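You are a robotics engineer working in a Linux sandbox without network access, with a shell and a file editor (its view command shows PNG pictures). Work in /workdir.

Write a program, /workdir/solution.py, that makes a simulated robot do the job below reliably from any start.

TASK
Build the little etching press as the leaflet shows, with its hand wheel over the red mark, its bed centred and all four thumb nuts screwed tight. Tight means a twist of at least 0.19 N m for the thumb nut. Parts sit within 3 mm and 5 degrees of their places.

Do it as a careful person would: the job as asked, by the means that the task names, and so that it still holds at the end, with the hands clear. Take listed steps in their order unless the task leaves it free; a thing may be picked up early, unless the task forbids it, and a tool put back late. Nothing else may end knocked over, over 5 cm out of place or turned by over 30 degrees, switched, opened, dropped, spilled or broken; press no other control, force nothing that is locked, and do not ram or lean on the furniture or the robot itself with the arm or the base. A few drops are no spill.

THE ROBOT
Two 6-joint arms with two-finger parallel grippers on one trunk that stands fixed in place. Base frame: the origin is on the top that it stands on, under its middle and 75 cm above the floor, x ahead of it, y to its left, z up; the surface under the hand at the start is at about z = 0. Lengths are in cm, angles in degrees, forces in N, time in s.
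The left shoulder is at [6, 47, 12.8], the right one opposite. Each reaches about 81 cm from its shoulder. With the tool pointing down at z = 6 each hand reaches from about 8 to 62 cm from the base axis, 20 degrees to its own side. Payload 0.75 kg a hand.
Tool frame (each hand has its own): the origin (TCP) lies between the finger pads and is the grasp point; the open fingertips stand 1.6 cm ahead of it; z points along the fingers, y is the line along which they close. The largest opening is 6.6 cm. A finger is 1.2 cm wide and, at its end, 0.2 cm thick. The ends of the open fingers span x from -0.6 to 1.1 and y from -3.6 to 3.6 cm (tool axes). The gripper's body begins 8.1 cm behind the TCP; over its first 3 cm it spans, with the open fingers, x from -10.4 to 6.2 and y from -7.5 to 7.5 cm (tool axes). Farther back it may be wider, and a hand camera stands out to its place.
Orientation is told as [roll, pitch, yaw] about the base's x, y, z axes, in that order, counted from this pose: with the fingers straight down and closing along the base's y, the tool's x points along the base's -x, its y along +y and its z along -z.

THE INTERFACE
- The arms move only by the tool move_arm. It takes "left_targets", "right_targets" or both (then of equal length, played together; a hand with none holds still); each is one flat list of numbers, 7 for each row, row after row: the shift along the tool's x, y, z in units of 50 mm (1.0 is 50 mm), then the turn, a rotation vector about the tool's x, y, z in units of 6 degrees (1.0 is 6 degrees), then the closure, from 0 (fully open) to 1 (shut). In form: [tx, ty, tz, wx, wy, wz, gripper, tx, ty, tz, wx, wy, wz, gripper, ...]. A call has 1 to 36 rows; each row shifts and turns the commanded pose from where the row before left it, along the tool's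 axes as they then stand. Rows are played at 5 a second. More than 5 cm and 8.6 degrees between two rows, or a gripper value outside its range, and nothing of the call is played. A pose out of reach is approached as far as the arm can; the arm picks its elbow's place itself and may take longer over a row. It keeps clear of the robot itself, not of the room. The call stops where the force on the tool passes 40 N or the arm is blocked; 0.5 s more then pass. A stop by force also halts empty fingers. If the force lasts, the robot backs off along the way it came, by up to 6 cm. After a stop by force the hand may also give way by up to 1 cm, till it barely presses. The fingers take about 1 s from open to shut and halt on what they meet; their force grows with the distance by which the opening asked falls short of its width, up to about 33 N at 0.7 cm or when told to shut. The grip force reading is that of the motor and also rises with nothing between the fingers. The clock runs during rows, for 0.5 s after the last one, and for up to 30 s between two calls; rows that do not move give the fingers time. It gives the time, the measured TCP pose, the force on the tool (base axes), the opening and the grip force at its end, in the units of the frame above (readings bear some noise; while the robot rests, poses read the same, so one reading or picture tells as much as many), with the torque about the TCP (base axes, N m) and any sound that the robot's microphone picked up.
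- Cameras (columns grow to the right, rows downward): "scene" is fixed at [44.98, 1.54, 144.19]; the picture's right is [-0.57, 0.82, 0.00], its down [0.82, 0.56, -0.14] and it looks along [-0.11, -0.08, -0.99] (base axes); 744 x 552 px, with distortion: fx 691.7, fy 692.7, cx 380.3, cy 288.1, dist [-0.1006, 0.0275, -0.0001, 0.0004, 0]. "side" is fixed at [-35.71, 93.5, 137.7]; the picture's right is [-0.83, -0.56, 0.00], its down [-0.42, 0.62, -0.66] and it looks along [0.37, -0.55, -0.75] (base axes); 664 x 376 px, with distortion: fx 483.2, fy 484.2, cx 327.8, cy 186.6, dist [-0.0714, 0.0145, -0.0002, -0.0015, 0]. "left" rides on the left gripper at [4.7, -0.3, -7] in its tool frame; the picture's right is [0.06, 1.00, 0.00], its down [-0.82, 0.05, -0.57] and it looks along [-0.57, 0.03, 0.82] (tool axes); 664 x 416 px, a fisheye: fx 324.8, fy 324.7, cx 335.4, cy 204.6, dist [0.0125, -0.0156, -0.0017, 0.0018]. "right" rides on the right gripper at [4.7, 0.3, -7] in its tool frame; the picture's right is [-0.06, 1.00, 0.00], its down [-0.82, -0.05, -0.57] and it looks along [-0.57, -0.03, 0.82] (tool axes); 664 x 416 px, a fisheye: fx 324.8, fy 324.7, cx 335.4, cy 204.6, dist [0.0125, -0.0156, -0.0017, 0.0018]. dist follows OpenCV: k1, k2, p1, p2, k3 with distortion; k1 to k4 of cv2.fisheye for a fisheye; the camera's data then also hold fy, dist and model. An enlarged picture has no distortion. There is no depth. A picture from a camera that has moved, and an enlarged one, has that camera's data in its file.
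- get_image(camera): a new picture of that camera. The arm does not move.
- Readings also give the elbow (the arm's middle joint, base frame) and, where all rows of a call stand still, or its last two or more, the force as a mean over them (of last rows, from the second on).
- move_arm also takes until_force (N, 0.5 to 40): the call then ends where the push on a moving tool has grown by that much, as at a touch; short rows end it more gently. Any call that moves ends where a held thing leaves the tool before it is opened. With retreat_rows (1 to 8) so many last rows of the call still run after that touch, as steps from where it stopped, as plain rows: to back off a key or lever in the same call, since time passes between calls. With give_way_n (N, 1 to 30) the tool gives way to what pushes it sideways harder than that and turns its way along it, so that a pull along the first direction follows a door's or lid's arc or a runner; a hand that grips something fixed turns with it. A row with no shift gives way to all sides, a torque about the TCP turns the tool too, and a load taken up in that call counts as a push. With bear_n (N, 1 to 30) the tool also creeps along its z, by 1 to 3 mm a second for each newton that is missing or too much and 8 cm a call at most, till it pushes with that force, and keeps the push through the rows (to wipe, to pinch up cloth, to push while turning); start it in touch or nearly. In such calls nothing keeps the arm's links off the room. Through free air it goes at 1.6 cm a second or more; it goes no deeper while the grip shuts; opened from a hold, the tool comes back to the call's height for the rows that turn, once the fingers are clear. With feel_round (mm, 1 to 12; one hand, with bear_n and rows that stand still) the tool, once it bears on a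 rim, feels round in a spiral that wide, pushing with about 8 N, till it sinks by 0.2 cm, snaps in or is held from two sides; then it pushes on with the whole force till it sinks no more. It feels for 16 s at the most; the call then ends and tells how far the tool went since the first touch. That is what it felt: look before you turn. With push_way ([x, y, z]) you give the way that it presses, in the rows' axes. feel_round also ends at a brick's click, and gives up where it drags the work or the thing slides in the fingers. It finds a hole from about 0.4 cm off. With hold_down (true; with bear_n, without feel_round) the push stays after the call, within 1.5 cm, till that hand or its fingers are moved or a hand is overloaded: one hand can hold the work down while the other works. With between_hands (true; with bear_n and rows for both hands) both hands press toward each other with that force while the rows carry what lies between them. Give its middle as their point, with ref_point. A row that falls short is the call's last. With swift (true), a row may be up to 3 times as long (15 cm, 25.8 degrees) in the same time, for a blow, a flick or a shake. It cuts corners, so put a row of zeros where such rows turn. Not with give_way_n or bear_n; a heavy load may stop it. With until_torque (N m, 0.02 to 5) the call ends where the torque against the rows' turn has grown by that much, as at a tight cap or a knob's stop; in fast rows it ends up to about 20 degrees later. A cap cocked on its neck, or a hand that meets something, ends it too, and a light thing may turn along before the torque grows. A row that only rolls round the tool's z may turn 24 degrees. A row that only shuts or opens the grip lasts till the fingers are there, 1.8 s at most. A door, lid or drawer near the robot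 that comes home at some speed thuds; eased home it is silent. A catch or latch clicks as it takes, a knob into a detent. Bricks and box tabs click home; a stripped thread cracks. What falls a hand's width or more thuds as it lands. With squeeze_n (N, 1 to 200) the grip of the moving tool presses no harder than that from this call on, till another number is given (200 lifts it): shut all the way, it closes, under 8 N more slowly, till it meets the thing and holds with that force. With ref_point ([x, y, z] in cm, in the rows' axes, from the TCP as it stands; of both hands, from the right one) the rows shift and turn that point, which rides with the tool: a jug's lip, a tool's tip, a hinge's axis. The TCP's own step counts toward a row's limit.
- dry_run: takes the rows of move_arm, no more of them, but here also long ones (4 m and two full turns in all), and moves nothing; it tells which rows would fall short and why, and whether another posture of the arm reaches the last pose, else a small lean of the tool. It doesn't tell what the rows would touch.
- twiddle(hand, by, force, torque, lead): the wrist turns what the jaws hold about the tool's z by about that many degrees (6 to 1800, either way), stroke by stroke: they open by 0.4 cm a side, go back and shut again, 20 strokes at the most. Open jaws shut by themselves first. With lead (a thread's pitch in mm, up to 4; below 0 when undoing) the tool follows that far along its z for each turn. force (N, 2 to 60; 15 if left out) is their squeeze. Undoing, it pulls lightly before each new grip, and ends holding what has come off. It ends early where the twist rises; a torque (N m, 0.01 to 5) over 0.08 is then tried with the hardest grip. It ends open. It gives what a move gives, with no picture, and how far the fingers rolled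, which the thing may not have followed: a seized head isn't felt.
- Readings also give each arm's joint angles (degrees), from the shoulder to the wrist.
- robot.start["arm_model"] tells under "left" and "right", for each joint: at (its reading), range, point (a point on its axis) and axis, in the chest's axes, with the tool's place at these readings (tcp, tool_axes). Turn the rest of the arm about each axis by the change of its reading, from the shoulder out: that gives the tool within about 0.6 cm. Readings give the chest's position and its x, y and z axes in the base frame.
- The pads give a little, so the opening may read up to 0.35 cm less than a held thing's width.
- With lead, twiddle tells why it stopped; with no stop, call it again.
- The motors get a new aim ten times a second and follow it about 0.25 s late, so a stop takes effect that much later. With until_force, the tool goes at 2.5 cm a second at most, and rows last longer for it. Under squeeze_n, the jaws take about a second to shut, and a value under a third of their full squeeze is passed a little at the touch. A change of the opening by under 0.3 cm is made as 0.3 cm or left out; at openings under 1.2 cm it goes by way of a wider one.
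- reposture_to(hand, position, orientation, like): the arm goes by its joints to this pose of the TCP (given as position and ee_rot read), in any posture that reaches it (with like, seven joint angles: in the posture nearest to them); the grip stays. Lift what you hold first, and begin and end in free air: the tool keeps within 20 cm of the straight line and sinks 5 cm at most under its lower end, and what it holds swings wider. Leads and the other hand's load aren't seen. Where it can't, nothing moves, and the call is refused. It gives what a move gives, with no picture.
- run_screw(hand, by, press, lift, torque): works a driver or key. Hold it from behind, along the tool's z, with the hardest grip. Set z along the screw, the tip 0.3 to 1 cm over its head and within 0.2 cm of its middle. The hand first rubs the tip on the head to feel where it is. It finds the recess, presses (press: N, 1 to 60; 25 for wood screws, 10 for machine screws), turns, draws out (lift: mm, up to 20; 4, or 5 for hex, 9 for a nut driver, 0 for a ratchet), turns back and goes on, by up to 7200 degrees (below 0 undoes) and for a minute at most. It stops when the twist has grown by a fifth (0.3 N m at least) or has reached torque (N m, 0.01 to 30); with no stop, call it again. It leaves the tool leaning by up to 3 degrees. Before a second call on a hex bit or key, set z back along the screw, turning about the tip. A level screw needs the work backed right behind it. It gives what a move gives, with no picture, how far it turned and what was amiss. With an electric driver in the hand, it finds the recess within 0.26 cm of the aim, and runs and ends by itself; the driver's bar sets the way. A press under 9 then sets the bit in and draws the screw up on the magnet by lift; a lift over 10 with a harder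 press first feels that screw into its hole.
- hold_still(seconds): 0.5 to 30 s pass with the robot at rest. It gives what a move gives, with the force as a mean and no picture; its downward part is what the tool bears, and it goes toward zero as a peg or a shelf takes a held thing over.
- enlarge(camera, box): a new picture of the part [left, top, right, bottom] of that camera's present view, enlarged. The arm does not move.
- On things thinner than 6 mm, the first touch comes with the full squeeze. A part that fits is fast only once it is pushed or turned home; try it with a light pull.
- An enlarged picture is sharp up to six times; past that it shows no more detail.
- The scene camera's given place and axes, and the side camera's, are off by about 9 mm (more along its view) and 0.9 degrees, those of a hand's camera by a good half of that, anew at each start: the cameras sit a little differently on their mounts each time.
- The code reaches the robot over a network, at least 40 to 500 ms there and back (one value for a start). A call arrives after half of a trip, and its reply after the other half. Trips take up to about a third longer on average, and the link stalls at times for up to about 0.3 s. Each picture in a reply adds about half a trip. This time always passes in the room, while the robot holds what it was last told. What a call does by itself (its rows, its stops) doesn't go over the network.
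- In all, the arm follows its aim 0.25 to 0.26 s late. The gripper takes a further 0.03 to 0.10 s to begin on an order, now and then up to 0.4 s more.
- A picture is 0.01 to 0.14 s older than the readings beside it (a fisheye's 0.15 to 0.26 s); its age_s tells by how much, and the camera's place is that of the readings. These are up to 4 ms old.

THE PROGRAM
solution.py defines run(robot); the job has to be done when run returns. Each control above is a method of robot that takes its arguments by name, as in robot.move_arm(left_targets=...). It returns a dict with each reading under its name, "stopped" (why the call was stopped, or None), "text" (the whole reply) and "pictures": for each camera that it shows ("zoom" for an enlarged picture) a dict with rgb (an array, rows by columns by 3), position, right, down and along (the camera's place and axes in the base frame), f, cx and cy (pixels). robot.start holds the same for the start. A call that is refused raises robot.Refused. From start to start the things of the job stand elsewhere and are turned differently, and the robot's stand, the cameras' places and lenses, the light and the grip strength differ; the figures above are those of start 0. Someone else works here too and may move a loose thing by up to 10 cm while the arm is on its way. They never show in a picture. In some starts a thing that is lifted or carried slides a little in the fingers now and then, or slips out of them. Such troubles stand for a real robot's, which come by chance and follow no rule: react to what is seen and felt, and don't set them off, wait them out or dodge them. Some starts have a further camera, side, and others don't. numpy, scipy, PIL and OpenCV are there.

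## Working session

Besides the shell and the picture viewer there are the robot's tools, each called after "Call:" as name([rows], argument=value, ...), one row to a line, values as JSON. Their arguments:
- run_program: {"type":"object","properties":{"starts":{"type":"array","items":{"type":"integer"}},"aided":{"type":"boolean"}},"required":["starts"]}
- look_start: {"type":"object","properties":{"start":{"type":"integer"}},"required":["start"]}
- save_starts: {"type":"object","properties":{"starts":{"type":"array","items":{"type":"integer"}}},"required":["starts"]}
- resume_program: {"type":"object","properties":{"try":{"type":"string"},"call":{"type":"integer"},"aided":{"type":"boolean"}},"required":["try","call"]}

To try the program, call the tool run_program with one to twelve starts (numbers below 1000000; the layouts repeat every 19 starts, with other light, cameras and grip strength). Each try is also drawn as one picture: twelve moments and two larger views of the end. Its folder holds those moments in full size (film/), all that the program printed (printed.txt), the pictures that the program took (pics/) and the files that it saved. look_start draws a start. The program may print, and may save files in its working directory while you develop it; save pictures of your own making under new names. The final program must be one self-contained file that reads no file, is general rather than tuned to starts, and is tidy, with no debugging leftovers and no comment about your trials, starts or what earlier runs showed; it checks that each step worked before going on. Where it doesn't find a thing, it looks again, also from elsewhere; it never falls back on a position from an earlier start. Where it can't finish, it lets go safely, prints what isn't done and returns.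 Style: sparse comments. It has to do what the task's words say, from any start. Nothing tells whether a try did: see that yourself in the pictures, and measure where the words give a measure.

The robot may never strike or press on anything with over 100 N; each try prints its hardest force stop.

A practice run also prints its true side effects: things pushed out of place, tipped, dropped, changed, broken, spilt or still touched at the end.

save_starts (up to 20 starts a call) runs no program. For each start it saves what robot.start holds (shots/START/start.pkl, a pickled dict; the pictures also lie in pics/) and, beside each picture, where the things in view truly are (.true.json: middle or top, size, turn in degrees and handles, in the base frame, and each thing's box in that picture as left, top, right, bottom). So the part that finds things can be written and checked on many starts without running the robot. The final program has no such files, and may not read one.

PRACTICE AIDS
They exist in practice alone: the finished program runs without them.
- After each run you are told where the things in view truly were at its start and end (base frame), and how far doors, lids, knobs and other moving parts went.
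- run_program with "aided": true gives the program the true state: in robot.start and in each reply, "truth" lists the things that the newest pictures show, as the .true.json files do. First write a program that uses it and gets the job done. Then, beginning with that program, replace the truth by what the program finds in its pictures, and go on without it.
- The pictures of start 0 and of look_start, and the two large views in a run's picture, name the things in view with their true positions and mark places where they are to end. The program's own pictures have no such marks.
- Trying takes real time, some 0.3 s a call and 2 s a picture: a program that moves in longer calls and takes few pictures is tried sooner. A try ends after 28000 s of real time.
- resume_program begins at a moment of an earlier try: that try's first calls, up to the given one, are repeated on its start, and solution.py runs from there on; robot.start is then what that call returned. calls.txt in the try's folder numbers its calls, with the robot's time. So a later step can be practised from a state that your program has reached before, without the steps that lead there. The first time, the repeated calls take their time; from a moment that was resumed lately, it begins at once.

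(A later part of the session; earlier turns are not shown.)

```bash
cd /workdir && cat src/30_vision.py
```

```text
# ---------------------------------------------------------------- pictures

def ramp(x, lo, hi):
    return np.clip((x - lo) / (hi - lo), 0, 1)


def tone(rgb):
    return np.sqrt(rgb + 6) * 10


def slopes(image):
    """The squared gradient times the cosine and the sine of twice its direction, and alone."""
    gx, gy = (np.atleast_3d(cv2.Sobel(image, cv2.CV_32F, *d, scale=1 / 8)) for d in ((1, 0), (0, 1)))
    xx, yy, xy = (np.einsum("ijk,ijk->ij", a, b) for a, b in ((gx, gx), (gy, gy), (gx, gy)))
    return xx - yy, 2 * xy, xx + yy


def likeness(rgb, colour):
    """How well pixels match a colour, from 0 to 1."""
    r, g, b = (rgb[..., i] + 4 for i in range(3))
    if colour == "teal":
        return ramp(np.minimum(g, 1.15 * b) / r, 1.25, 1.55)
    if colour == "red":
        return ramp(r / np.maximum(g, b), 1.9, 2.6)
    if colour == "gold":
        return ramp(r / b + ramp(g, 225, 255), 2.1, 2.9) * ramp(g / r, 0.38, 0.48) * ramp(r, 25, 45)
    if colour == "wood":
        return ramp(r / b, 1.2, 1.4) * ramp(b / r, 0.36, 0.46) * ramp(g / r, 0.6, 0.68)
    if colour == "cream":
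        return ramp(b / r, 0.6, 0.68) * ramp(r / b + 0.1 * ramp(g, 235, 255), 0.98, 1.04) * ramp(g, 95, 135)
    if colour == "dark":
        return ramp(-np.maximum(r, np.maximum(g, b)), -125, -95)
    return np.ones_like(r)


class View:
    """A picture with its camera's pose (x right, y down, z along)."""

    def __init__(self, picture):
        self.rgb = np.asarray(picture["rgb"])
        axes = np.array([picture["right"], picture["down"], picture["along"]], float).T
        self.T = frame(picture["position"], Rotation.from_matrix(axes).as_matrix())
        self.f = np.array([picture["f"], picture.get("fy", picture["f"])])
        self.c = np.array([picture["cx"], picture["cy"]])
        self.dist = picture.get("dist")
        self.fisheye = picture.get("model") == "fisheye"
        self.size = np.array(self.rgb.shape[1::-1])
        self.blind = []    # shapes that hide things from this camera, with their poses in its frame

    @functools.lru_cache(5)
    def smooth(self):
        return cv2.GaussianBlur(self.rgb.astype(np.float32), (0, 0), 0.8)

    def bend(self, r):
        k = self.dist
        if self.fisheye:
            t = np.arctan(r)
            return t * (1 + k[0] * t ** 2 + k[1] * t ** 4 + k[2] * t ** 6 + k[3] * t ** 8)
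        return r if k is None else r * (1 + k[0] * r ** 2 + k[1] * r ** 4)

    def project(self, P):
        Q = apply(inv(self.T), P)
        u = Q[..., :2] / np.maximum(Q[..., 2:], 1e-3)
        r = norm(u)[..., None] + 1e-9
        return u * self.bend(r) / r * self.f + self.c

    def rays(self, uv):
        u = (np.asarray(uv, float) - self.c) / self.f
        r = norm(u)[..., None] + 1e-9
        table = np.tan(np.linspace(0, 1.3 if self.fisheye else 1.1, 600))
        u = u / r * np.interp(r, self.bend(table), table)
        return unit(np.concatenate([u, np.ones_like(r)], -1)) @ self.T[:3, :3].T

    def ground(self, uv, z):
        ray = self.rays(uv)
        return self.T[:3, 3] + ray * ((z - self.T[2, 3]) / np.minimum(ray[..., 2:], -0.02))

    def covers(self, P, border=4):
        uv = self.project(P)
        ahead = unit(P - self.T[:3, 3]) @ self.T[:3, 2] > 0.55
        return ahead & (uv > border).all(-1) & (uv < self.size - 1 - border).all(-1)

    def sees(self, P, others=()):
        seen = self.covers(P)
        for shape, T in [(shape, self.T @ T) for shape, T in self.blind] + list(others):
            back = inv(T)
            seen[seen] = ~shape.hides(apply(back, self.T[:3, 3]), apply(back, P[seen]), 0.06)
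        return seen

    def sharpness(self, P, others=()):
        """How well points show: 1 when seen straight down from 30 cm, 0 when hidden."""
        d = self.T[:3, 3] - P
        return self.sees(P, others) * 30 * np.maximum(d[:, 2], 0) / norm(d) ** 2

    def sample(self, uv):
        uv = np.asarray(uv, np.float32)
        return cv2.remap(self.smooth(), uv[..., 0], uv[..., 1], cv2.INTER_LINEAR, borderMode=cv2.BORDER_REPLICATE)

    @functools.lru_cache(14)
    def edge_maps(self, colour):
        """For eight directions, how near an edge of that colour is, in cells of 1, 2, 4 ... 32 pixels."""
        cos, sin, power = slopes(tone(self.smooth()))
        weight = power / (power + (2.5 + 2 * np.sqrt(np.median(power[::3, ::3]))) ** 2)
        weight *= 25 + 230 * cv2.dilate(likeness(self.smooth(), colour), np.ones((5, 5)))
        cos, sin = cos / (power + 1e-6), sin / (power + 1e-6)
        layers = [(weight * ramp(cv2.addWeighted(cos, np.cos(a), sin, np.sin(a), 0), 0.55, 0.9)).astype(np.uint8)
                  for a in np.arange(8) * np.pi / 4]
        levels, cell = [], np.ones((2, 2))
        for level in range(6):
            levels.append(np.array([cv2.GaussianBlur(cv2.dilate(m, cell) if level else m, (0, 0), 0.9) for m in layers]))
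            layers = [cv2.dilate(m, cell, anchor=(0, 0))[::2, ::2] for m in layers]
        return levels


class Trace:
    """The edges of a shape that one view shows, and how they move in the picture with the shape's pose."""

    def __init__(self, view, shape, T, pivot, others):
        eye = apply(inv(T), view.T[:3, 3])
        P, tangent, colour = shape.outline(eye)
        keep = np.flatnonzero(view.sees(apply(T, P), others))
        beyond = P + 0.3 * unit(P - eye) * (shape.edges[:, 6:7] != 0)
        keep = keep[~shape.hides(eye, beyond[keep])]
        P, tangent = apply(T, P[keep]), tangent[keep] @ T[:3, :3].T
        uv = view.project(P)
        G = np.stack([view.project(P + 1e-3 * a) - uv for a in (X, Y, Z)], -1) / 1e-3
        along = np.einsum("nij,nj->ni", G, tangent)
        scale = norm(G.reshape(-1, 6))
        clear = np.flatnonzero(norm(along) > 0.12 * scale)
        if len(clear):    # edges that fall together in the picture count once
            cell = np.floor(uv[clear] / (0.5 * shape.spacing * scale.mean())).astype(int)
            way = np.floor(np.arctan2(along[clear, 1], along[clear, 0]) * 4 / np.pi).astype(int) % 4
            clear = clear[np.sort(np.unique((cell[:, 0] * 4096 + cell[:, 1]) * 4 + way, return_index=True)[1])]
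        self.view, self.index, self.uv, self.colour = view, keep[clear], uv[clear], colour[keep[clear]]
        self.normal = unit(along[clear])[:, ::-1] * [1, -1]
        G, arm = G[clear], (P[clear] - pivot)[:, None]
        self.J = np.concatenate([G, np.radians(np.cross(arm, G))], -1)
        self.Jn = np.einsum("ni,nij->nj", self.normal, self.J)

    def support(self, twists, level):
        """How much edge there is under the trace after each of the twists."""
        total, twists = np.zeros(len(twists)), np.c_[twists, np.ones(len(twists))].astype(np.float32)
        way = np.round(np.arctan2(self.normal[:, 1], self.normal[:, 0]) * 8 / np.pi) % 8
        every = 1 + len(self.uv) // 250
        for colour in np.unique(self.colour):
            maps = self.view.edge_maps(COLOURS[colour])[level]
            i = np.flatnonzero(self.colour == colour)[::every]
            motion = np.dstack([self.J[i], self.uv[i]]) / 2 ** level
            motion[:, 1, 6] += way[i] * maps.shape[1]
            u, v = (np.einsum("ti,in->tn", twists, np.ascontiguousarray(motion[:, k].T, np.float32)) for k in (0, 1))
            total += every / 255 * cv2.remap(maps.reshape(-1, maps.shape[2]), u, v, cv2.INTER_NEAREST).sum(1)
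        return total

    def measure(self, reach):
        """Along each normal: the offset of the likeliest edge, and its strength from 0 to 1."""
        t = np.arange(-reach - 3, reach + 4)
        line = self.uv[:, None] + self.normal[:, None] * t[:, None]
        side = self.normal[:, None, ::-1] * [1, -1]
        rgb = self.view.sample(line)
        profile = tone((rgb + self.view.sample(line - 1.5 * side) + self.view.sample(line + 1.5 * side)) / 3)
        match = np.zeros(rgb.shape[:2])
        for colour in np.unique(self.colour):
            match[self.colour == colour] = likeness(rgb[self.colour == colour], COLOURS[colour])
        slope = norm(profile[:, 2:] - profile[:, :-2]) / 2
        before, here, after = slope[:, 1:-3], slope[:, 2:-2], slope[:, 3:-1]
        strength = here ** 2 / (here ** 2 + 2.5 ** 2) * (0.1 + 0.9 * np.maximum(match[:, :-6], match[:, 6:]))
        strength *= (here >= before) & (here > after)
        rank = strength * (1 + 0.12 * np.log(here + 1)) * np.exp(-(t[3:-3] / reach) ** 2)
        i, j = np.arange(len(rank)), rank.argmax(1)
        curve = np.minimum(before[i, j] - 2 * here[i, j] + after[i, j], -1e-6)
        return t[3:-3][j] + np.clip(0.5 * (before[i, j] - after[i, j]) / curve, -0.5, 0.5), strength[i, j]


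class Fit:
    """Lays a shape's edges on those in the views. The columns of prior are the twists about pivot by which T may be off."""

    def __init__(self, views, shape, T, prior, pivot=None, others=(), search=True):
        self.views, self.shape, self.others = views, shape, others
        self.pivot = T[:3, 3].copy() if pivot is None else pivot
        if shape.spin:
            prior = np.c_[prior, shape.spin * np.r_[np.radians(np.cross(T[:3, 2], self.pivot - T[:3, 3])), T[:3, 2]]]
        self.start, self.prior = T, prior
        self.x = np.zeros(prior.shape[1])
        self.T, self.score, self.count = T, 0.0, 0
        self.cov = prior @ prior.T
        if search:
            self.search()
        self.refine()

    def traces(self):
        self.T = twist(self.prior @ self.x, self.pivot) @ self.start
        pivot = self.pivot + (self.prior @ self.x)[:3]
        found = [Trace(view, self.shape, self.T, pivot, self.others) for view in self.views]
        return [trace for trace in found if len(trace.uv) > 3]

    def search(self):
        spread = np.eye(len(self.x))
        for _ in range(2):
            traces = self.traces()
            if not traces:
                return
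            count = sum(len(trace.uv) for trace in traces)
            crowd = self.x + 1.3 * RNG.normal(size=(1500, len(self.x))) @ spread.T
            crowd[0] = self.x
            blur = [np.sqrt(np.mean(np.sum((trace.Jn @ self.prior @ spread) ** 2, 1))) for trace in traces]
            stiff = sum((trace.Jn @ self.prior).T @ (trace.Jn @ self.prior) / b ** 2 for trace, b in zip(traces, blur)) / count
            for share in (0.3, 0.15, 0.08, 0.04, 0.04):
                levels = [int(np.clip(np.round(np.log2(share * b + 1e-9)), 0, 5)) for b in blur]
                worth = sum(trace.support((crowd - self.x) @ self.prior.T, level) for trace, level in zip(traces, levels))
                worth = worth / count - 0.004 * np.sum(crowd ** 2, 1)
                best = crowd[np.argsort(-worth)[:60]]
                jitter = np.linalg.cholesky(np.linalg.inv(stiff * len(self.x) / share ** 2 + 6 * np.eye(len(self.x))))
                crowd = np.r_[best, np.repeat(best, 10, 0) + RNG.normal(size=(600, len(self.x))) @ jitter.T]
            self.x = best[0]
            spread = 0.25 * spread

    def refine(self):
        for reach, width in ((7, 3.0), (4, 1.5), (3, 0.9), (3, 0.7)):
            traces = self.traces()
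            if not traces:
                return
            offset, strength = np.concatenate([trace.measure(reach) for trace in traces], 1)
            J = np.concatenate([trace.Jn for trace in traces]) @ self.prior
            step = np.zeros(len(self.x))
            for _ in range(5):
                weight = 0.4 * strength / (1 + ((offset - J @ step) / width) ** 2) ** 2
                H = J.T @ (weight[:, None] * J) + np.eye(len(step))
                step = np.linalg.solve(H, J.T @ (weight * offset) - self.x)
            self.x = self.x + step
        self.T = twist(self.prior @ self.x, self.pivot) @ self.start
        self.cov = self.prior @ np.linalg.inv(H) @ self.prior.T
        self.count = len(offset)
        self.score = float(np.mean(strength * np.exp(-((offset - J @ step) / 1.3) ** 2)))


def loose(shift, turn, R=None):
    """A prior of independent shifts and turns, along the axes of R."""
    prior = np.diag(np.r_[np.broadcast_to(shift, 3), np.broadcast_to(turn, 3)]).astype(float)
    return np.kron(np.eye(2), np.eye(3) if R is None else R[:3, :3]) @ prior[:, np.diag(prior) > 0]
```

```bash
cd /workdir && cat src/35_find.py src/40_arm.py
```

```text
# ---------------------------------------------------------------- finding things

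def disc(diameter):
    return cv2.getStructuringElement(cv2.MORPH_ELLIPSE, (int(diameter / Chart.STEP) | 1,) * 2)


def match(rgb, colour):
    """Like likeness, for a chart. Bare steel mirrors what is round it, and is known by standing out in light and dark."""
    if colour != "steel":
        return likeness(rgb, colour)
    grey = np.log(rgb.sum(2) + 30)
    relief = cv2.morphologyEx(grey, cv2.MORPH_CLOSE, disc(3.4)) - cv2.morphologyEx(grey, cv2.MORPH_OPEN, disc(3.4))
    return ramp(relief, 0.1, 0.4) * (1 - 0.6 * np.max([likeness(rgb, other) for other in ("wood", "teal", "red", "gold")], 0))


class Chart:
    """The table from above, pieced together from views. Rows run along x and columns along y."""

    STEP, ORIGIN, SIZE = 0.16, np.array([-6.0, -64.0]), (425, 800)
    grid = np.dstack([ORIGIN + STEP * np.indices(SIZE).transpose(1, 2, 0), np.zeros(SIZE)])

    def __init__(self, views):
        self.views, self.layers = views, {}
        self.rgb, self.shown, _ = self.layer(1.5)

    def layer(self, z):
        """The picture of the plane at height z, which cells it shows, and its edges."""
        if z not in self.layers:
            total, weights = np.zeros(self.grid.shape, np.float32), np.zeros(self.SIZE, np.float32)
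            coarse = self.grid[2::5, 2::5] + z * Z
            for view in self.views:
                sharp = view.sharpness(coarse.reshape(-1, 3)).reshape(coarse.shape[:2])
                inside = ramp(cv2.distanceTransform((sharp > 0).astype(np.uint8), cv2.DIST_L2, 3), 1, 4)
                weight = cv2.resize((inside * sharp ** 6).astype(np.float32), self.SIZE[::-1]) ** 2
                total += view.sample(cv2.resize(view.project(coarse).astype(np.float32), self.SIZE[::-1])) * weight[..., None]
                weights += weight
            rgb, shown = total / (weights[..., None] + 1e-20), weights > 1e-9
            inner = cv2.erode(shown.astype(np.uint8), disc(0.8))
            self.layers[z] = rgb, shown, [cv2.GaussianBlur(part * inner, (0, 0), 0.8) for part in self.edges(tone(rgb), 4.0)]
        return self.layers[z]

    @classmethod
    def cell(cls, P):
        cells = np.clip(np.round((P[..., :2] - cls.ORIGIN) / cls.STEP), 0, np.array(cls.SIZE) - 1)
        return tuple(np.moveaxis(np.nan_to_num(cells).astype(int), -1, 0))

    @staticmethod
    def edges(image, knee):
        """Edge strength, up to 1, times the cosine and the sine of twice its direction."""
        cos, sin, power = slopes(image)
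        return np.array([cos, sin]) / (power + knee ** 2)

    def paint(self, image, shape, T, origin, colour=None):
        for points, own in shape.bodies:
            if colour in (None, own):
                cells = (apply(T, points)[:, 1::-1] - origin[::-1]) / self.STEP
                cv2.fillConvexPoly(image, cv2.convexHull(np.round(16 * cells).astype(np.int32)), 1, shift=4)
        return image

    def apart(self, placed):
        """How far each cell lies from the placed shapes, seen from above."""
        image = np.zeros(self.SIZE, np.uint8)
        for shape, T in placed:
            self.paint(image, shape, T, self.ORIGIN)
        return cv2.distanceTransform(1 - image, cv2.DIST_L2, 5) * self.STEP

    def ground(self, B):
        """Which cells are table top, and which are mat. The mat is known by the colour round the base."""
        def region(mask, width):
            mask = cv2.morphologyEx(mask.astype(np.uint8), cv2.MORPH_OPEN, disc(width))
            labels = cv2.connectedComponents(mask)[1]
            return (labels == labels[self.cell(B[:3, 3])]).astype(np.uint8)

        hue = np.log(cv2.medianBlur(self.layer(MAT)[0].astype(np.uint8), 7) + 8.0)
        hue -= hue.mean(2, keepdims=True)
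        apart = self.apart([(BASE.shape, B)])
        to_mat = norm(hue - np.median(hue[(apart > 1) & (apart < 2.5) & self.shown], 0))
        to_wood = norm(hue - np.median(hue[(to_mat > 0.2) & (apart < 20) & self.shown], 0))
        seen = region((to_mat < np.minimum(to_wood, 0.2)) & self.shown | (apart < 1), 1.6) > 0
        mat = np.ones(self.SIZE, bool)
        for along in np.moveaxis(apply(inv(B), self.grid)[..., :2], -1, 0):
            counts, borders = np.histogram(along[seen], np.arange(-80, 80, 2 * self.STEP))
            wide = np.flatnonzero(counts > 0.4 * counts.max())
            mat &= (along > borders[wide[0]]) & (along < borders[wide[-1] + 1])
        table = region((to_wood < np.minimum(to_mat, 0.22)) & self.shown | (cv2.dilate(np.uint8(mat | seen), disc(1.5)) > 0), 1.2)
        return cv2.morphologyEx(table, cv2.MORPH_CLOSE, disc(9)) > 0, mat

    def guesses(self, kind, rest, free, count):
        """Where the outline and the colours of a kind fit best: x, y and yaw."""
        hull = kind.shape.hull @ rest.T
        n = int(norm(hull[:, :2]).max() / self.STEP) + 4
        rgb, _, grain = self.layer(1.5 * np.clip(np.round((MAT - hull[:, 2].min()) / 1.5), 1, 3))
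        colours = {colour: np.float32(match(rgb, colour) * free) for _, colour in kind.shape.bodies}
        j, i, w, h = cv2.boundingRect(min((np.uint8(cv2.blur(mask, (5, 5)) > 0.3) for mask in colours.values()), key=np.sum))
        window = np.s_[max(i - 2 * n, 0):i + h + 2 * n, max(j - 2 * n, 0):j + w + 2 * n]
        best, turned = np.zeros((2, *free[window].shape))
        for yaw in kind.yaws(rest, 15 if n < 15 else 7.5):
            patches = {colour: self.paint(np.zeros((2 * n + 1,) * 2, np.float32), kind.shape, frame(R=rot(Z * yaw) @ rest),
                                          np.full(2, -n * self.STEP), colour) for colour in colours}
            pattern = self.edges(cv2.GaussianBlur(np.max(list(patches.values()), 0), (0, 0), 0.8), 0.25)
            score = 0.1 + sum(cv2.filter2D(a[window], -1, b) for a, b in zip(grain, pattern / np.hypot(*pattern).sum()))
            for colour, patch in patches.items():
                share = cv2.filter2D(colours[colour][window], -1, patch / patch.sum())
                score *= 0.15 + 0.85 * ramp(share, 0, 0.6) if colour == "steel" else share ** 2
            turned[score > best], best = yaw, np.maximum(best, score * free[window])
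        found = []
        for _ in range(count):
            i, j = np.unravel_index(best.argmax(), best.shape)
            if best[i, j] > 0.04:
                found.append((*self.grid[window][i, j, :2], turned[i, j]))
            cv2.circle(best, (int(j), int(i)), max(9, n // 2), 0, -1)
        return found

    def find(self, kind, count, area, heights, known, hints=()):
        """Fits of up to count things of a kind in the area, apart from the known shapes; the likeliest first."""
        apart = self.apart(known)
        free = area & self.shown & (apart > 0.3)
        starts, fits, found = list(hints), [], []
        for rest in kind.rests:
            many = 2 * count + (7 if kind is SLEEVE and not hints else 1)
            for (x, y, yaw), more in itertools.product(self.guesses(kind, rest, free, many), kind.yaws(rest, 180)):
                starts.append(kind.lying(rest, x, y, heights[self.cell(np.array([x, y]))], yaw + more))
        for T in starts:
            ring = circle(T[:3, 3] * [1, 1, 0] + 2.2 * Z, Z, 0.5 * norm(kind.shape.hull).max(), 8)[0]
            worth = [view.sharpness(ring, known).mean() for view in self.views]
            views = [self.views[i] for i in np.argsort(worth)[:-4:-1] if worth[i] > 0.35 * max(worth)]
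            fit = Fit(views, kind.shape, T, loose((0.4, 0.4, 0.3), (4, 4, 5)), others=known)
            if fit.score > 0.25:
                fits += [fit, self.rested(kind, fit, heights)]
        for fit in fits:
            fit.worth = fit.score * fit.count / (fit.count + 12) - self.oddness(kind, fit.T, heights)
            fit.worth -= 0.1 * (apart[self.cell(fit.T[:3, 3])] < 0.7 and not hints)
            fit.worth += 0.03 * any(abs(fit.T[2, :3] @ T[2, :3] - 1) < 0.02 and fit.T[:3, 1] @ T[:3, 1] > 0.9 for T in hints[:1])
        self.rejected = []
        for fit in sorted(fits, key=lambda fit: -fit.worth):
            core = apply(fit.T, 0.7 * kind.shape.skin)
            if all(shape.distance(apply(inv(T), core)).min() > 0 for shape, T in known + [(kind.shape, other.T) for other in found]):
                if fit.worth > 0.3 and len(found) < count:
                    found.append(fit)
                else:
                    self.rejected.append(fit.worth)
        return found

    def oddness(self, kind, T, heights):
        """How unlikely a pose is for a thing at rest."""
        P = apply(T, kind.shape.skin)
        floors = heights[self.cell(P[:, None] + circle(O, Z, 0.4, 4)[0])]
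        afloat, sunk = (P[:, 2] - floors.max(1)).min(), (floors.min(1) - P[:, 2]).max()
        small = norm(kind.shape.hull).max() < 2
        skew = small * min(np.abs(angle(T[:3, 2], Z) - [0, 90, 180])) / 10
        tall = kind in (BLOCK, BAR) and abs(T[2, 0]) > 0.7
        return np.clip(0.25 * (max(afloat, sunk) - 0.1), 0, 0.12) + 0.02 * (angle(T[:3, 2], Z) > 3) + min(0.04 * skew, 0.08) + 0.08 * tall

    def rested(self, kind, fit, heights):
        """The nearest fit in which the thing lies flat."""
        up = fit.T[2, :3]
        level = np.sign(up) * (np.abs(up) == np.abs(up).max())
        if kind in (SLEEVE, NUT) and abs(up[2]) < 0.7:
            level = up * [1, 1, 0]
        if kind.cradle:
            level = kind.rests[0][2]
        R = swing(fit.T[:3, :3] @ level, Z) @ fit.T[:3, :3]
        T = frame((*fit.T[:2, 3], heights[self.cell(fit.T[:3, 3])] - (kind.shape.hull @ R[2]).min()), R)
        eye = fit.views[0].T[:3, 3]
        T[:3, 3] = eye + (fit.T[:3, 3] - eye) * (T[2, 3] - eye[2]) / (fit.T[2, 3] - eye[2])
        return Fit(fit.views, kind.shape, T, loose((0.1, 0.1, 0.04), (0.2, 0.2, 2)), others=fit.others)

# ---------------------------------------------------------------- the arms

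HAND = np.array([[0.0, 0, 1], [0, 1, 0], [-1, 0, 0]])


def forward(Q, lengths):
    """Tool poses, from the shoulder, for rows of waist, shoulder, elbow and three wrist angles."""
    Q = np.atleast_2d(Q)
    upper = Rotation.from_euler("ZY", Q[:, :2], degrees=True)
    fore = Rotation.from_euler("ZY", np.c_[Q[:, 0], Q[:, 1] + Q[:, 2]], degrees=True)
    hand = fore * Rotation.from_euler("XYX", Q[:, 3:], degrees=True)
    T = np.tile(np.eye(4), (len(Q), 1, 1))
    T[:, :3, :3] = hand.as_matrix() @ HAND
    T[:, :3, 3] = sum(length * link.apply(X) for length, link in zip(lengths, (upper, fore, hand)))
    return T


def inverse(T, lengths):
    """The angles with the elbow up and the wrist bent down; nan where out of reach."""
    T = np.reshape(T, (-1, 4, 4))
    a, b, c = lengths
    W = T[:, :3, 3] - c * T[:, :3, 2]
    with np.errstate(invalid="ignore"):
        elbow = np.arccos((norm(W) ** 2 - a * a - b * b) / (2 * a * b))
    waist = np.arctan2(W[:, 1], W[:, 0])
    shoulder = -np.arctan2(W[:, 2], norm(W[:, :2])) - np.arctan2(b * np.sin(elbow), a + b * np.cos(elbow))
    M = Rotation.from_euler("ZY", np.c_[waist, np.nan_to_num(shoulder + elbow)]).inv().as_matrix() @ T[:, :3, :3] @ HAND.T
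    wrist = np.arctan2(M[:, 1, 0], -M[:, 2, 0]), np.arccos(np.clip(M[:, 0, 0], -1, 1)), np.arctan2(M[:, 0, 1], M[:, 0, 2])
    return np.degrees(np.column_stack([waist, shoulder, elbow, *wrist]))


class Link:
    """The robot, with its newest readings."""

    def __init__(self, robot):
        self.robot, self.last, self.still = robot, dict(robot.start), True

    def call(self, control, **arguments):
        reply = getattr(self.robot, control)(**arguments)
        self.last.update(reply)
        self.still = control in ("hold_still", "get_image", "enlarge")
        return reply

    def picture(self, camera, box=None):
        if not self.still:
            self.call("hold_still", seconds=0.5)
        if box is None:
            return View(self.call("get_image", camera=camera)["pictures"][camera])
        return View(self.call("enlarge", camera=camera, box=[int(round(v)) for v in box])["pictures"]["zoom"])


class Body:
    """An arm's true geometry: how its joints' zeros, its foot and its camera differ from what is read."""

    DOUBT = np.r_[0.7, 0.7, 0.7, 2, 2, 1.5, 1, 1, 0.2, 0.3, 0.3, 0.4, 0.4, 0.7, 0.35, 0.35, 0.35, 4, 4, 8]

    def __init__(self, shoulder, lengths, camera):
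        self.shoulder, self.lengths, self.stated = shoulder, lengths, camera
        self.sightings, self.agreed = [], 0
        self.set(np.zeros(20))

    def set(self, x):
        self.x, self.zero = x, x[:6]
        self.foot = frame(self.shoulder + x[6:9], rot([x[9], x[10], 0]))
        self.camera = self.stated @ frame(x[11:14], rot(x[14:17]))

    def poses(self, Q):
        return self.foot @ forward(Q + self.zero, self.lengths)

    def joints(self, T):
        return inverse(inv(self.foot) @ np.asarray(T), self.lengths) - self.zero

    def learn(self, q, eye, fit, B, settled):
        """Takes in a fit of the base, seen from the camera pose eye at the joint angles q. Gives the base's pose."""
        noise = fit.cov + np.diag(np.repeat([0.02, 0.05], 3) ** 2)
        self.sightings.append((q, inv(fit.T) @ eye, np.linalg.inv(np.linalg.cholesky(noise))))
        Q, eyes, weight = map(np.array, zip(*self.sightings))

        def base():
            return B if settled else frame(B[:3, 3] + [*self.x[17:19], 0], rot(Z * self.x[19]) @ B[:3, :3])

        def misfit(x):
            self.set(x * self.DOUBT)
            T, seen = self.poses(Q) @ self.camera, base() @ eyes
            turn = Rotation.from_matrix(seen[:, :3, :3] @ T[:, :3, :3].transpose(0, 2, 1)).as_rotvec(degrees=True)
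            return np.r_[np.einsum("nij,nj->ni", weight, np.c_[seen[:, :3, 3] - T[:, :3, 3], turn]).ravel(), x]

        best = least_squares(misfit, np.r_[self.x[:17], 0, 0, 0] / self.DOUBT, loss="soft_l1", f_scale=2.5, max_nfev=25)
        misses = np.abs(misfit(best.x)[:-20]).reshape(-1, 6).max(1)
        self.agreed = int(np.sum(misses < 6))
        return base()


class Stopped(Exception):
    """A move did not go through."""


class Arm:
    """One arm: its rows, the sag and friction of its joints, and its camera."""

    def __init__(self, link, name):
        self.link, self.name = link, name
        model = link.last["arm_model"][name]
        points = np.array(model["point"])
        self.shoulder = points[1] + link.last["chest position"]
        self.side = np.sign(self.shoulder[1])
        self.lengths = norm(np.diff([points[1], points[3], points[5], model["tcp"]], axis=0))
        self.lens = View(link.last["pictures"][name])
        self.body = Body(self.shoulder, self.lengths, inv(self.reading) @ self.lens.T)
        real = [0, 1, 3, 4, 5, 6]
        self.limits = np.array(model["range"])[real].T + (self.q - np.array(model["at"])[real]) * [0, 1, 1, 0, 1, 0]
        self.closure = 0.0
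        self.order = self.aim = None
        self.way, self.bias = np.zeros(6), np.zeros(6)

    def read(self, key):
        return self.link.last[f"{self.name}_{key}"]

    @property
    def reading(self):
        return frame(self.read("position"), Rotation.from_euler("xyz", self.read("ee_rot"), degrees=True).as_matrix() @ DOWN)

    @property
    def q(self):
        return inverse(shifted(self.reading, -self.shoulder), self.lengths)[0]

    @property
    def pose(self):
        return self.body.poses(self.q)[0]

    def lead(self, Q, way):
        """By how much the aim has to lead the joints, against weight and friction."""
        Q = np.atleast_2d(Q)
        upper, fore, roll, pitch = np.radians([Q[:, 1], Q[:, 1] + Q[:, 2], Q[:, 3], Q[:, 4]])
        out = np.cos(fore) * np.cos(pitch) - np.sin(fore) * np.sin(pitch) * np.cos(roll)
        upper, fore, none = np.cos(upper), np.cos(fore), 0 * out
        sag = np.c_[none, -1.08 * upper - 0.5 * fore - 0.3 * out, -0.65 * fore - 0.3 * out,
                    0.6 * np.sin(roll) * np.sin(pitch), -0.35 * out, none]
        return sag + way * (np.array([0.21, 0.3, 0.28, 0.1, 0.1, 0.36]) + 0.42 * np.abs(sag))

    def command(self, control, **arguments):
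        try:
            reply = self.link.call(control, **arguments)
        except self.link.robot.Refused as refusal:
            raise Stopped(str(refusal))
        if reply["stopped"] or any("out of reach" in key for key in reply):
            self.order = None
            raise Stopped(reply["stopped"] or "out of reach")
        return reply

    def anchor(self):
        """Gives the arm a known commanded pose where it stands."""
        self.way, self.bias = np.zeros(6), np.zeros(6)
        self.aim = self.q + self.lead(self.q, 0)[0]
        order = shifted(forward(self.aim, self.lengths)[0], self.shoulder)
        angles = Rotation.from_matrix(order[:3, :3] @ DOWN).as_euler("xyz", degrees=True)
        self.command("reposture_to", hand=self.name, position=order[:3, 3].tolist(), orientation=angles.tolist(),
                     like=list(self.read("joint angles")))
        self.order = order

    def play(self, aims, **options):
        rows = []
        for T in frame(self.shoulder) @ forward(aims, self.lengths):
            for pose in between(self.order, T, 4.9, 8.4):
                step = inv(self.order) @ pose
                rows += [*step[:3, 3] / 5, *rotvec(step) / 6, self.closure]
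                self.order = pose
        self.aim = np.atleast_2d(aims)[-1]
        for i in range(0, len(rows), 7 * 36):
            self.command("move_arm", **{f"{self.name}_targets": [float(v) for v in rows[i:i + 7 * 36]]}, **options)

    def follow(self, Q, speed=3.5, rest=0):
        """Goes along a path of joint angles, at up to speed cm a row."""
        if self.order is None:
            self.anchor()
        Q = np.r_[[self.q], np.atleast_2d(Q)]
        if not np.isfinite(Q).all():
            raise Stopped("out of reach")
        T = forward(Q, self.lengths)
        turn = Rotation.from_matrix(T[1:, :3, :3] @ T[:-1, :3, :3].transpose(0, 2, 1)).magnitude()
        rows = np.r_[0, np.cumsum(np.maximum(norm(np.diff(T[:, :3, 3], axis=0)) / speed, np.degrees(turn) / 7) + 1e-6)]
        pace = np.r_[0.5, np.ones(int(rows[-1])), 0.4] if rows[-1] > 1 else np.ones(1)
        at = np.r_[0, np.cumsum(pace)] / pace.sum() * rows[-1]
        Q = np.column_stack([np.interp(at, rows, joint) for joint in Q.T])
        aims, mark = [], Q[0]
        for q in Q[1:]:
            moved = np.abs(q - mark) > [0.03, 0.04, 0.05, 0.1, 0.1, 0.15]
            self.way, mark = np.where(moved, np.sign(q - mark), self.way), np.where(moved, q, mark)
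            aims.append(q + self.lead(q, self.way)[0] + self.bias)
        self.play(aims + aims[-1:] * rest)

    def roll(self, by, pace=23.9, **options):
        """Turns the last joint alone."""
        if self.order is None:
            self.anchor()
        n = int(np.ceil(abs(by) / pace))
        self.aim, self.order = self.aim + np.r_[np.zeros(5), by], self.order @ frame(R=rot(Z * by))
        self.command("move_arm", **{f"{self.name}_targets": [0, 0, 0, 0, 0, float(by / n / 6), self.closure] * n}, **options)

    def trim(self):
        """In free air: takes up what the readings show of the lead that is needed."""
        if self.order is not None:
            self.bias = np.clip(self.aim - self.q - self.lead(self.q, self.way)[0], -2, 2)

    def glide(self, T, speed=2.0, rest=0):
        self.follow(self.body.joints(between(self.pose, T, 0.5, 2)), speed, rest)

    def settle(self, T, points, within, tries=5):
        """Brings points that ride with the tool to where they are at T, to within so much along x, y and z."""
        for i in range(tries):
            if (np.abs(apply(T, points) - apply(self.pose, points)) < np.multiply(within, 1 + 0.06 * i)).all():
                return
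            self.trim()
            self.glide(T)

    def grip(self, opening, **options):
        if self.order is None:
            self.anchor()
        self.closure = float(np.clip(1 - opening / OPEN, 0, 1))
        self.play([self.aim], **options)
        return self.read("grip_width")

    def mount(self, view, q):
        view.T = self.body.poses(q)[0] @ self.body.camera
        view.blind = [(finger_shape(round(self.read("grip_width"), 1)), inv(self.body.camera))]
        return view

    def look(self, box=None):
        view = self.link.picture(self.name, box)
        view.q = self.q
        return self.mount(view, self.q)

    def study(self, points):
        """A whole picture, and one enlarged round the points."""
        view = self.look()
        uv = np.clip(view.project(points), 0, view.size)
        half = np.clip(0.55 * np.ptp(uv, axis=0).max() + 25, 70, 170)
        middle = np.clip((uv.min(0) + uv.max(0)) / 2, half, view.size - half)
        return [view, self.look([*(middle - half), *(middle + half)])]
```

```bash
cd /workdir && cat src/50_plan.py
```

```text
# ---------------------------------------------------------------- free space

CRUISE = 14.5    # the hand and its load travel above this height


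class Space:
    """What the arms have to keep clear of."""

    def __init__(self, arms):
        self.arms, self.things, self.B = arms, [], None
        self.outer, self.far = 59.5, 52.0
        self.table, self.heights = np.ones(Chart.SIZE, bool), np.zeros(Chart.SIZE)
        stand = Shape().drum(O, 40 * Z, 5.0)
        for arm in arms:
            foot = arm.shoulder * [1, 1, 0]
            stand.drum(foot, foot + 0.6 * Z, 10.5).drum(foot, foot + 17 * Z, 7.8)
        self.stand, self.cradles = [(stand, frame())], []

    def placed(self, skip=()):
        base = [] if self.B is None else [(BASE.shape, self.B)]
        return base + [(thing.shape, thing.T) for thing in self.things if thing not in skip]

    def height(self, shape, poses):
        hull = shape.hull @ poses[..., :3, :3].swapaxes(-1, -2) + poses[..., None, :3, 3]
        return (hull[..., 2] - self.heights[Chart.cell(hull)]).min(-1)

    def room(self, arm, Q):
        """How much room the joint limits, the elbow and the forearm leave; below 0 where there is none."""
        Q = np.atleast_2d(Q)
        lo = np.maximum(arm.limits[0] + 3, [-180, -180, 17, -110, 18, -180])
        hi = np.minimum(arm.limits[1] - 3, [180, 180, 155, 110, 180, 180])
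        waist, upper, fore = np.radians([Q[:, 0], Q[:, 1], Q[:, 1] + Q[:, 2]])
        out, up = arm.lengths[0] * np.cos(upper), arm.shoulder[2] - arm.lengths[0] * np.sin(upper)
        room = np.where(out < 0, self.outer - 7.5 - arm.side * (arm.shoulder[1] + out * np.sin(waist)), 9)
        posts = [] if self.B is None else [(apply(self.B, (x, y, POST_TOP)), 0.4) for x in (-3, 3) for y in (-5, 5)]
        for top, r in [(99 * Z, 5.0)] + posts:
            x, y, _ = top - arm.shoulder
            along, aside = x * np.cos(waist) + y * np.sin(waist) - out, y * np.cos(waist) - x * np.sin(waist)
            run = np.clip(along / np.maximum(np.cos(fore), 0.05), 0, arm.lengths[1])
            room = np.minimum(room, np.maximum(np.hypot(along - run * np.cos(fore), aside) - r, up - run * np.sin(fore) - top[2]) - 4)
        return np.nan_to_num(np.minimum(np.minimum(Q - lo, hi - Q).min(1) / 3, room), nan=-9)

    def clearance(self, shape, poses, skip=(), cap=1.5):
        """How far a shape at each of the poses stays from the things and from the edges of the work place."""
        poses = np.reshape(poses, (-1, 4, 4))
        points = np.concatenate([apply(T, other.skin) for other, T in self.stand + self.cradles + self.placed(skip)])
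        hull = shape.hull @ poses[:, :3, :3].transpose(0, 2, 1) + poses[:, None, :3, 3]
        points = points[((points > hull.min((0, 1)) - cap) & (points < hull.max((0, 1)) + cap)).all(1)]
        slope = (self.far + 0.7 * hull[..., 2] - hull[..., 0]) * 0.8
        clear = np.minimum(slope, self.outer - np.abs(hull[..., 1])).min(1).clip(max=cap)
        for i, T in enumerate(poses):
            near = points[((points > hull[i].min(0) - cap) & (points < hull[i].max(0) + cap)).all(1)]
            if len(near) and clear[i] > 0:
                clear[i] = min(clear[i], shape.distance(apply(inv(T), near), cap).min())
        return clear

    def spots(self, count=5):
        """Free places on the table that both arms reach."""
        P = np.array([(x, y, 0.0) for x in np.arange(8, 40, 2) for y in np.arange(-24, 25, 3)])
        points = np.concatenate([apply(T, shape.skin) for shape, T in self.stand + self.cradles + self.placed()])
        points = points[points[:, 2] < 5][:, :2]
        ring = Chart.cell(P[:, None] + circle(O, Z, 3.5, 12)[0])
        worth = np.array([min(norm(points - p[:2]).min(), 9) for p in P])
        worth -= 0.3 * np.max([norm(P - arm.shoulder) for arm in self.arms], 0)
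        worth -= 99 * ((np.ptp(self.heights[ring], axis=1) > 0) | ~self.table[ring].all(1))
        found = []
        for _ in range(count):
            found.append(P[worth.argmax()] + Z * self.heights[Chart.cell(P[worth.argmax()])])
            worth -= 20 * (norm(P - found[-1]) < 4.5)
        return found

    def route(self, arm, shape, goal):
        """A path of joint angles to goal that goes up and over everything, or None."""
        a, b, _ = arm.lengths

        def polar(q):
            upper, fore = np.radians([q[1], q[1] + q[2]])
            return np.r_[q[0], a * np.cos(upper) + b * np.cos(fore), -a * np.sin(upper) - b * np.sin(fore), q[3], q[1] + q[2] + q[4], q[5]]

        def joints(P):
            elbow = np.arccos(np.clip((P[:, 1] ** 2 + P[:, 2] ** 2 - a * a - b * b) / (2 * a * b), -1, 1))
            shoulder = np.degrees(-np.arctan2(P[:, 2], P[:, 1]) - np.arctan2(b * np.sin(elbow), a + b * np.cos(elbow)))
            return np.c_[P[:, 0], shoulder, np.degrees(elbow), P[:, 3], P[:, 4] - shoulder - np.degrees(elbow), P[:, 5]]

        def lowest(P):
            T = arm.body.poses(joints(P))
            return (T[:, 2, :3] @ shape.hull.T).min(1) + T[:, 2, 3]

        def raised(p, by):
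            h = p[2] + max(by, 0)
            p = np.r_[p[0], np.clip(p[1], 29, np.sqrt((a + b - 1.2) ** 2 - h * h)), h, p[3:]]
            p[4] -= max(0, joints(p[None])[0, 4] - arm.limits[1, 4] + 6)
            return p

        def spare(Q):
            poses = arm.body.poses(Q)
            return np.minimum(self.clearance(shape, poses), self.height(shape, poses))

        first, last = polar(arm.q), polar(goal)
        paths = [[first, last]] if norm(arm.body.poses(goal)[0, :3, 3] - arm.pose[:3, 3]) < 8 or lowest(np.linspace(first, last, 9)).min() > CRUISE else []
        for extra, direct in itertools.product((0, 2, 5, 9), (0, 0.5)):
            ends = [raised(p, CRUISE + extra - lowest(p[None])[0]) for p in (first, last)]
            bends = [np.r_[p[:2], p[2] + direct * (end[2] - p[2]), p[3:]] for p, end in zip((first, last), ends)]
            paths.append([first, bends[0], *ends, bends[1], last])
        least = min(1.0, *spare([arm.q, goal])) - 0.15
        for points in paths:
            P = np.concatenate([np.linspace(p, n, 3 + int(norm((n - p) * [0.6, 0.8, 0.8, 0.3, 0.3, 0.15])))[1:] for p, n in zip(points, points[1:])])
            Q = joints(P)
            if self.room(arm, Q).min() > min(-0.5, self.room(arm, arm.q)[0] - 0.5) and spare(Q).min() >= least:
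                return Q
        return None


# ---------------------------------------------------------------- grasps

class Move:
    """One visit of a hand to a stop: the part's pose there, the tool's, and the opening to come or leave with."""

    def __init__(self, stop, arm, pose, tool, width, opening, up):
        self.stop, self.arm, self.pose, self.tool = stop, arm, pose, tool
        self.width, self.opening, self.up = width, opening, up
        self.hover = self.above(stop.lift)

    def above(self, height):
        return shifted(self.pose @ self.tool, self.up * height)


class Stop:
    """A place where a part is taken or left, with a cost for each of its poses there and each hold (arm and grasp)."""

    def __init__(self, plan, T, lift, thing=None, seat=None):
        self.plan, self.space, self.lift, self.thing, self.seat = plan, plan.space, lift, thing, seat
        self.poses, self.moves = T @ plan.kind.turns, {}
        tools = self.poses[:, None] @ plan.grasps
        lean = np.degrees(np.arccos(np.clip(-tools[..., 2, 2], -1, 1)))
        screwed = seat is not None and seat.kind is NUT
        ok = (lean < (8 if screwed else 58)) & (np.abs(tools[..., 2, 1]) < 0.25)
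        cost = np.full((len(self.poses), 2, len(plan.grasps)), np.inf)
        for i, arm in enumerate(self.space.arms if ok.any() else ()):
            low, high = arm.body.joints(tools[ok]), arm.body.joints(frame(lift * Z) @ tools[ok])
            room = np.minimum(self.space.room(arm, low), self.space.room(arm, high))
            price = (lean[ok] / (18 if seat else 25)) ** 2 + (np.clip(48 - high[:, 2], 0, 99) / 18) ** 2 + 0.3 * np.clip(3 - room, 0, 3)
            price += (high[:, 5] + 180) / 60 if screwed else 0
            if seat or thing:
                price += 0.4 * ~alike(frame(lift * Z) @ tools[ok], arm.pose)
                price += sum(2.5 * alike(tools[ok], T) for other, T in plan.failures if other is arm)
            cost[:, i][ok] = np.where(room > 0, price, np.inf)
        self.cost = cost.reshape(len(self.poses), -1)

    def move(self, hold):
        """The cheapest way to use a hold here, or None if a look at its way in has just made it dearer."""
        key = self.cost[:, hold].argmin(), hold
        if key not in self.moves:
            self.moves[key], more = self.weigh(*key)
            self.cost[key] += more
            if more > 0.05:
                return None
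        return self.moves[key]

    def weigh(self, k, hold):
        space, plan = self.space, self.plan
        i, g = divmod(hold, len(plan.grasps))
        pose, width = self.poses[k], plan.widths[g]
        T = pose @ plan.grasps[g]
        up = unit(Z - T[:3, 1] * T[2, 1]) if self.thing else Z
        heights = np.r_[0.1, 0.35, 0.6, 0.9, 1.3, np.arange(2, self.lift + 0.5)]
        path = np.array([shifted(T, up * h) for h in heights])
        best = None, np.inf
        for margin in (0.8, 0.45) if self.thing else (0.45,):
            opening = round(min(width + 2 * margin, OPEN), 1)
            clear = space.clearance(hand_shape(opening), path, plan.things if self.seat else [self.thing])
            if self.seat:
                clear = np.minimum.accumulate(clear[::-1])[::-1][:5 if self.seat.threaded else 2]
                prices = np.where(clear > 0.03, 1.2 * heights[:len(clear)] + 6 * np.clip(0.6 - clear, 0, 1) ** 2, np.inf)
                rise, price = heights[prices.argmin()], prices.min()
            else:
                lowest = space.height(plan.kind.shape, pose)
                rise = max(0, 0.12 + np.clip(lowest, -0.3, 0) - space.height(hand_shape(opening), T))
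                price = 5 * rise + 4 * np.clip(0.9 - clear.min(), 0, 1) ** 2 + 0.5 * (margin < 0.5 and self.thing is not None)
                if rise > 0.5 or clear.min() < 0.03:
                    price = np.inf
                if not self.thing and (abs(lowest) > 0.05 or space.clearance(plan.kind.shape, pose)[0] < 1.4):
                    price = np.inf
            if price < best[1]:
                move = Move(self, space.arms[i], pose, plan.grasps[g], width, opening, up)
                move.rise = rise
                best = move, price
        return best


def alike(poses, T):
    return (norm(poses[..., :3, 3] - T[:3, 3]) < 2.5) & (np.sum(poses[..., :3, :3] * T[:3, :3], (-1, -2)) > 2.85)


class Plan:
    """The cheapest chain of grasps that takes a part to its seat, by way of the table to turn it or to change hands."""

    RELAY = 4.0

    def __init__(self, space, seat, things, load, failures):
        self.space, self.kind, self.things, self.failures = space, seat.kind, things, failures
        self.grasps = np.array(self.kind.grasps + ([load.grasp] if load else []))
        self.widths = self.kind.widths + ([load.width] if load else [])
        self.held = (space.arms.index(load.arm) + 1) * len(self.grasps) - 1 if load else None
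        self.stops = [Stop(self, space.B @ seat.T, seat.lift, seat=seat)]
        self.sources = [] if load else [Stop(self, thing.T, self.lift(thing), thing) for thing in things]
        self.moves, self.cost = self.search()
        if self.cost > self.RELAY + 1:
            self.stops += [Stop(self, self.kind.lying(rest, *spot, yaw), 5.0) for spot in space.spots()
                           for rest in self.kind.rests for yaw in self.kind.yaws(rest, 30)]
            self.moves, self.cost = self.search()

    def lift(self, thing):
        hull = apply(inv(self.space.B) @ thing.T, thing.shape.hull)
        among_posts = (np.abs(hull.mean(0)[:2]) < [10, 7.5]).all()
        return max(5.5, among_posts * (POST_TOP + 1.4 - hull[:, 2].min()))

    def search(self):
        least = np.array([stop.cost.min(0) for stop in self.stops])
        while True:
            value = np.r_[0, np.full(len(least) - 1, np.inf)]
            for _ in range(5):
                onward = (least + value[:, None]).min(0)
                value[1:] = self.RELAY + (least[1:] + onward).min(1, initial=np.inf)
            if self.sources:
                totals = np.array([source.cost.min(0) + onward for source in self.sources])
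                source, hold = np.unravel_index(totals.argmin(), totals.shape)
                total, moves = totals.min(), [(self.sources[source], hold)]
            else:
                hold, total, moves = self.held, onward[self.held], []
            if total > 60:
                return [], np.inf
            visited = []
            while 0 not in visited and len(visited) < 5:
                visited.append((least[:, hold] + value).argmin())
                moves.append((self.stops[visited[-1]], hold))
                if visited[-1]:
                    hold = (least[visited[-1]] + onward).argmin()
                    moves.append((self.stops[visited[-1]], hold))
            moves = [stop.move(hold) for stop, hold in moves]
            if all(moves):
                return moves, total
            least[visited] = [self.stops[i].cost.min(0) for i in visited]
```

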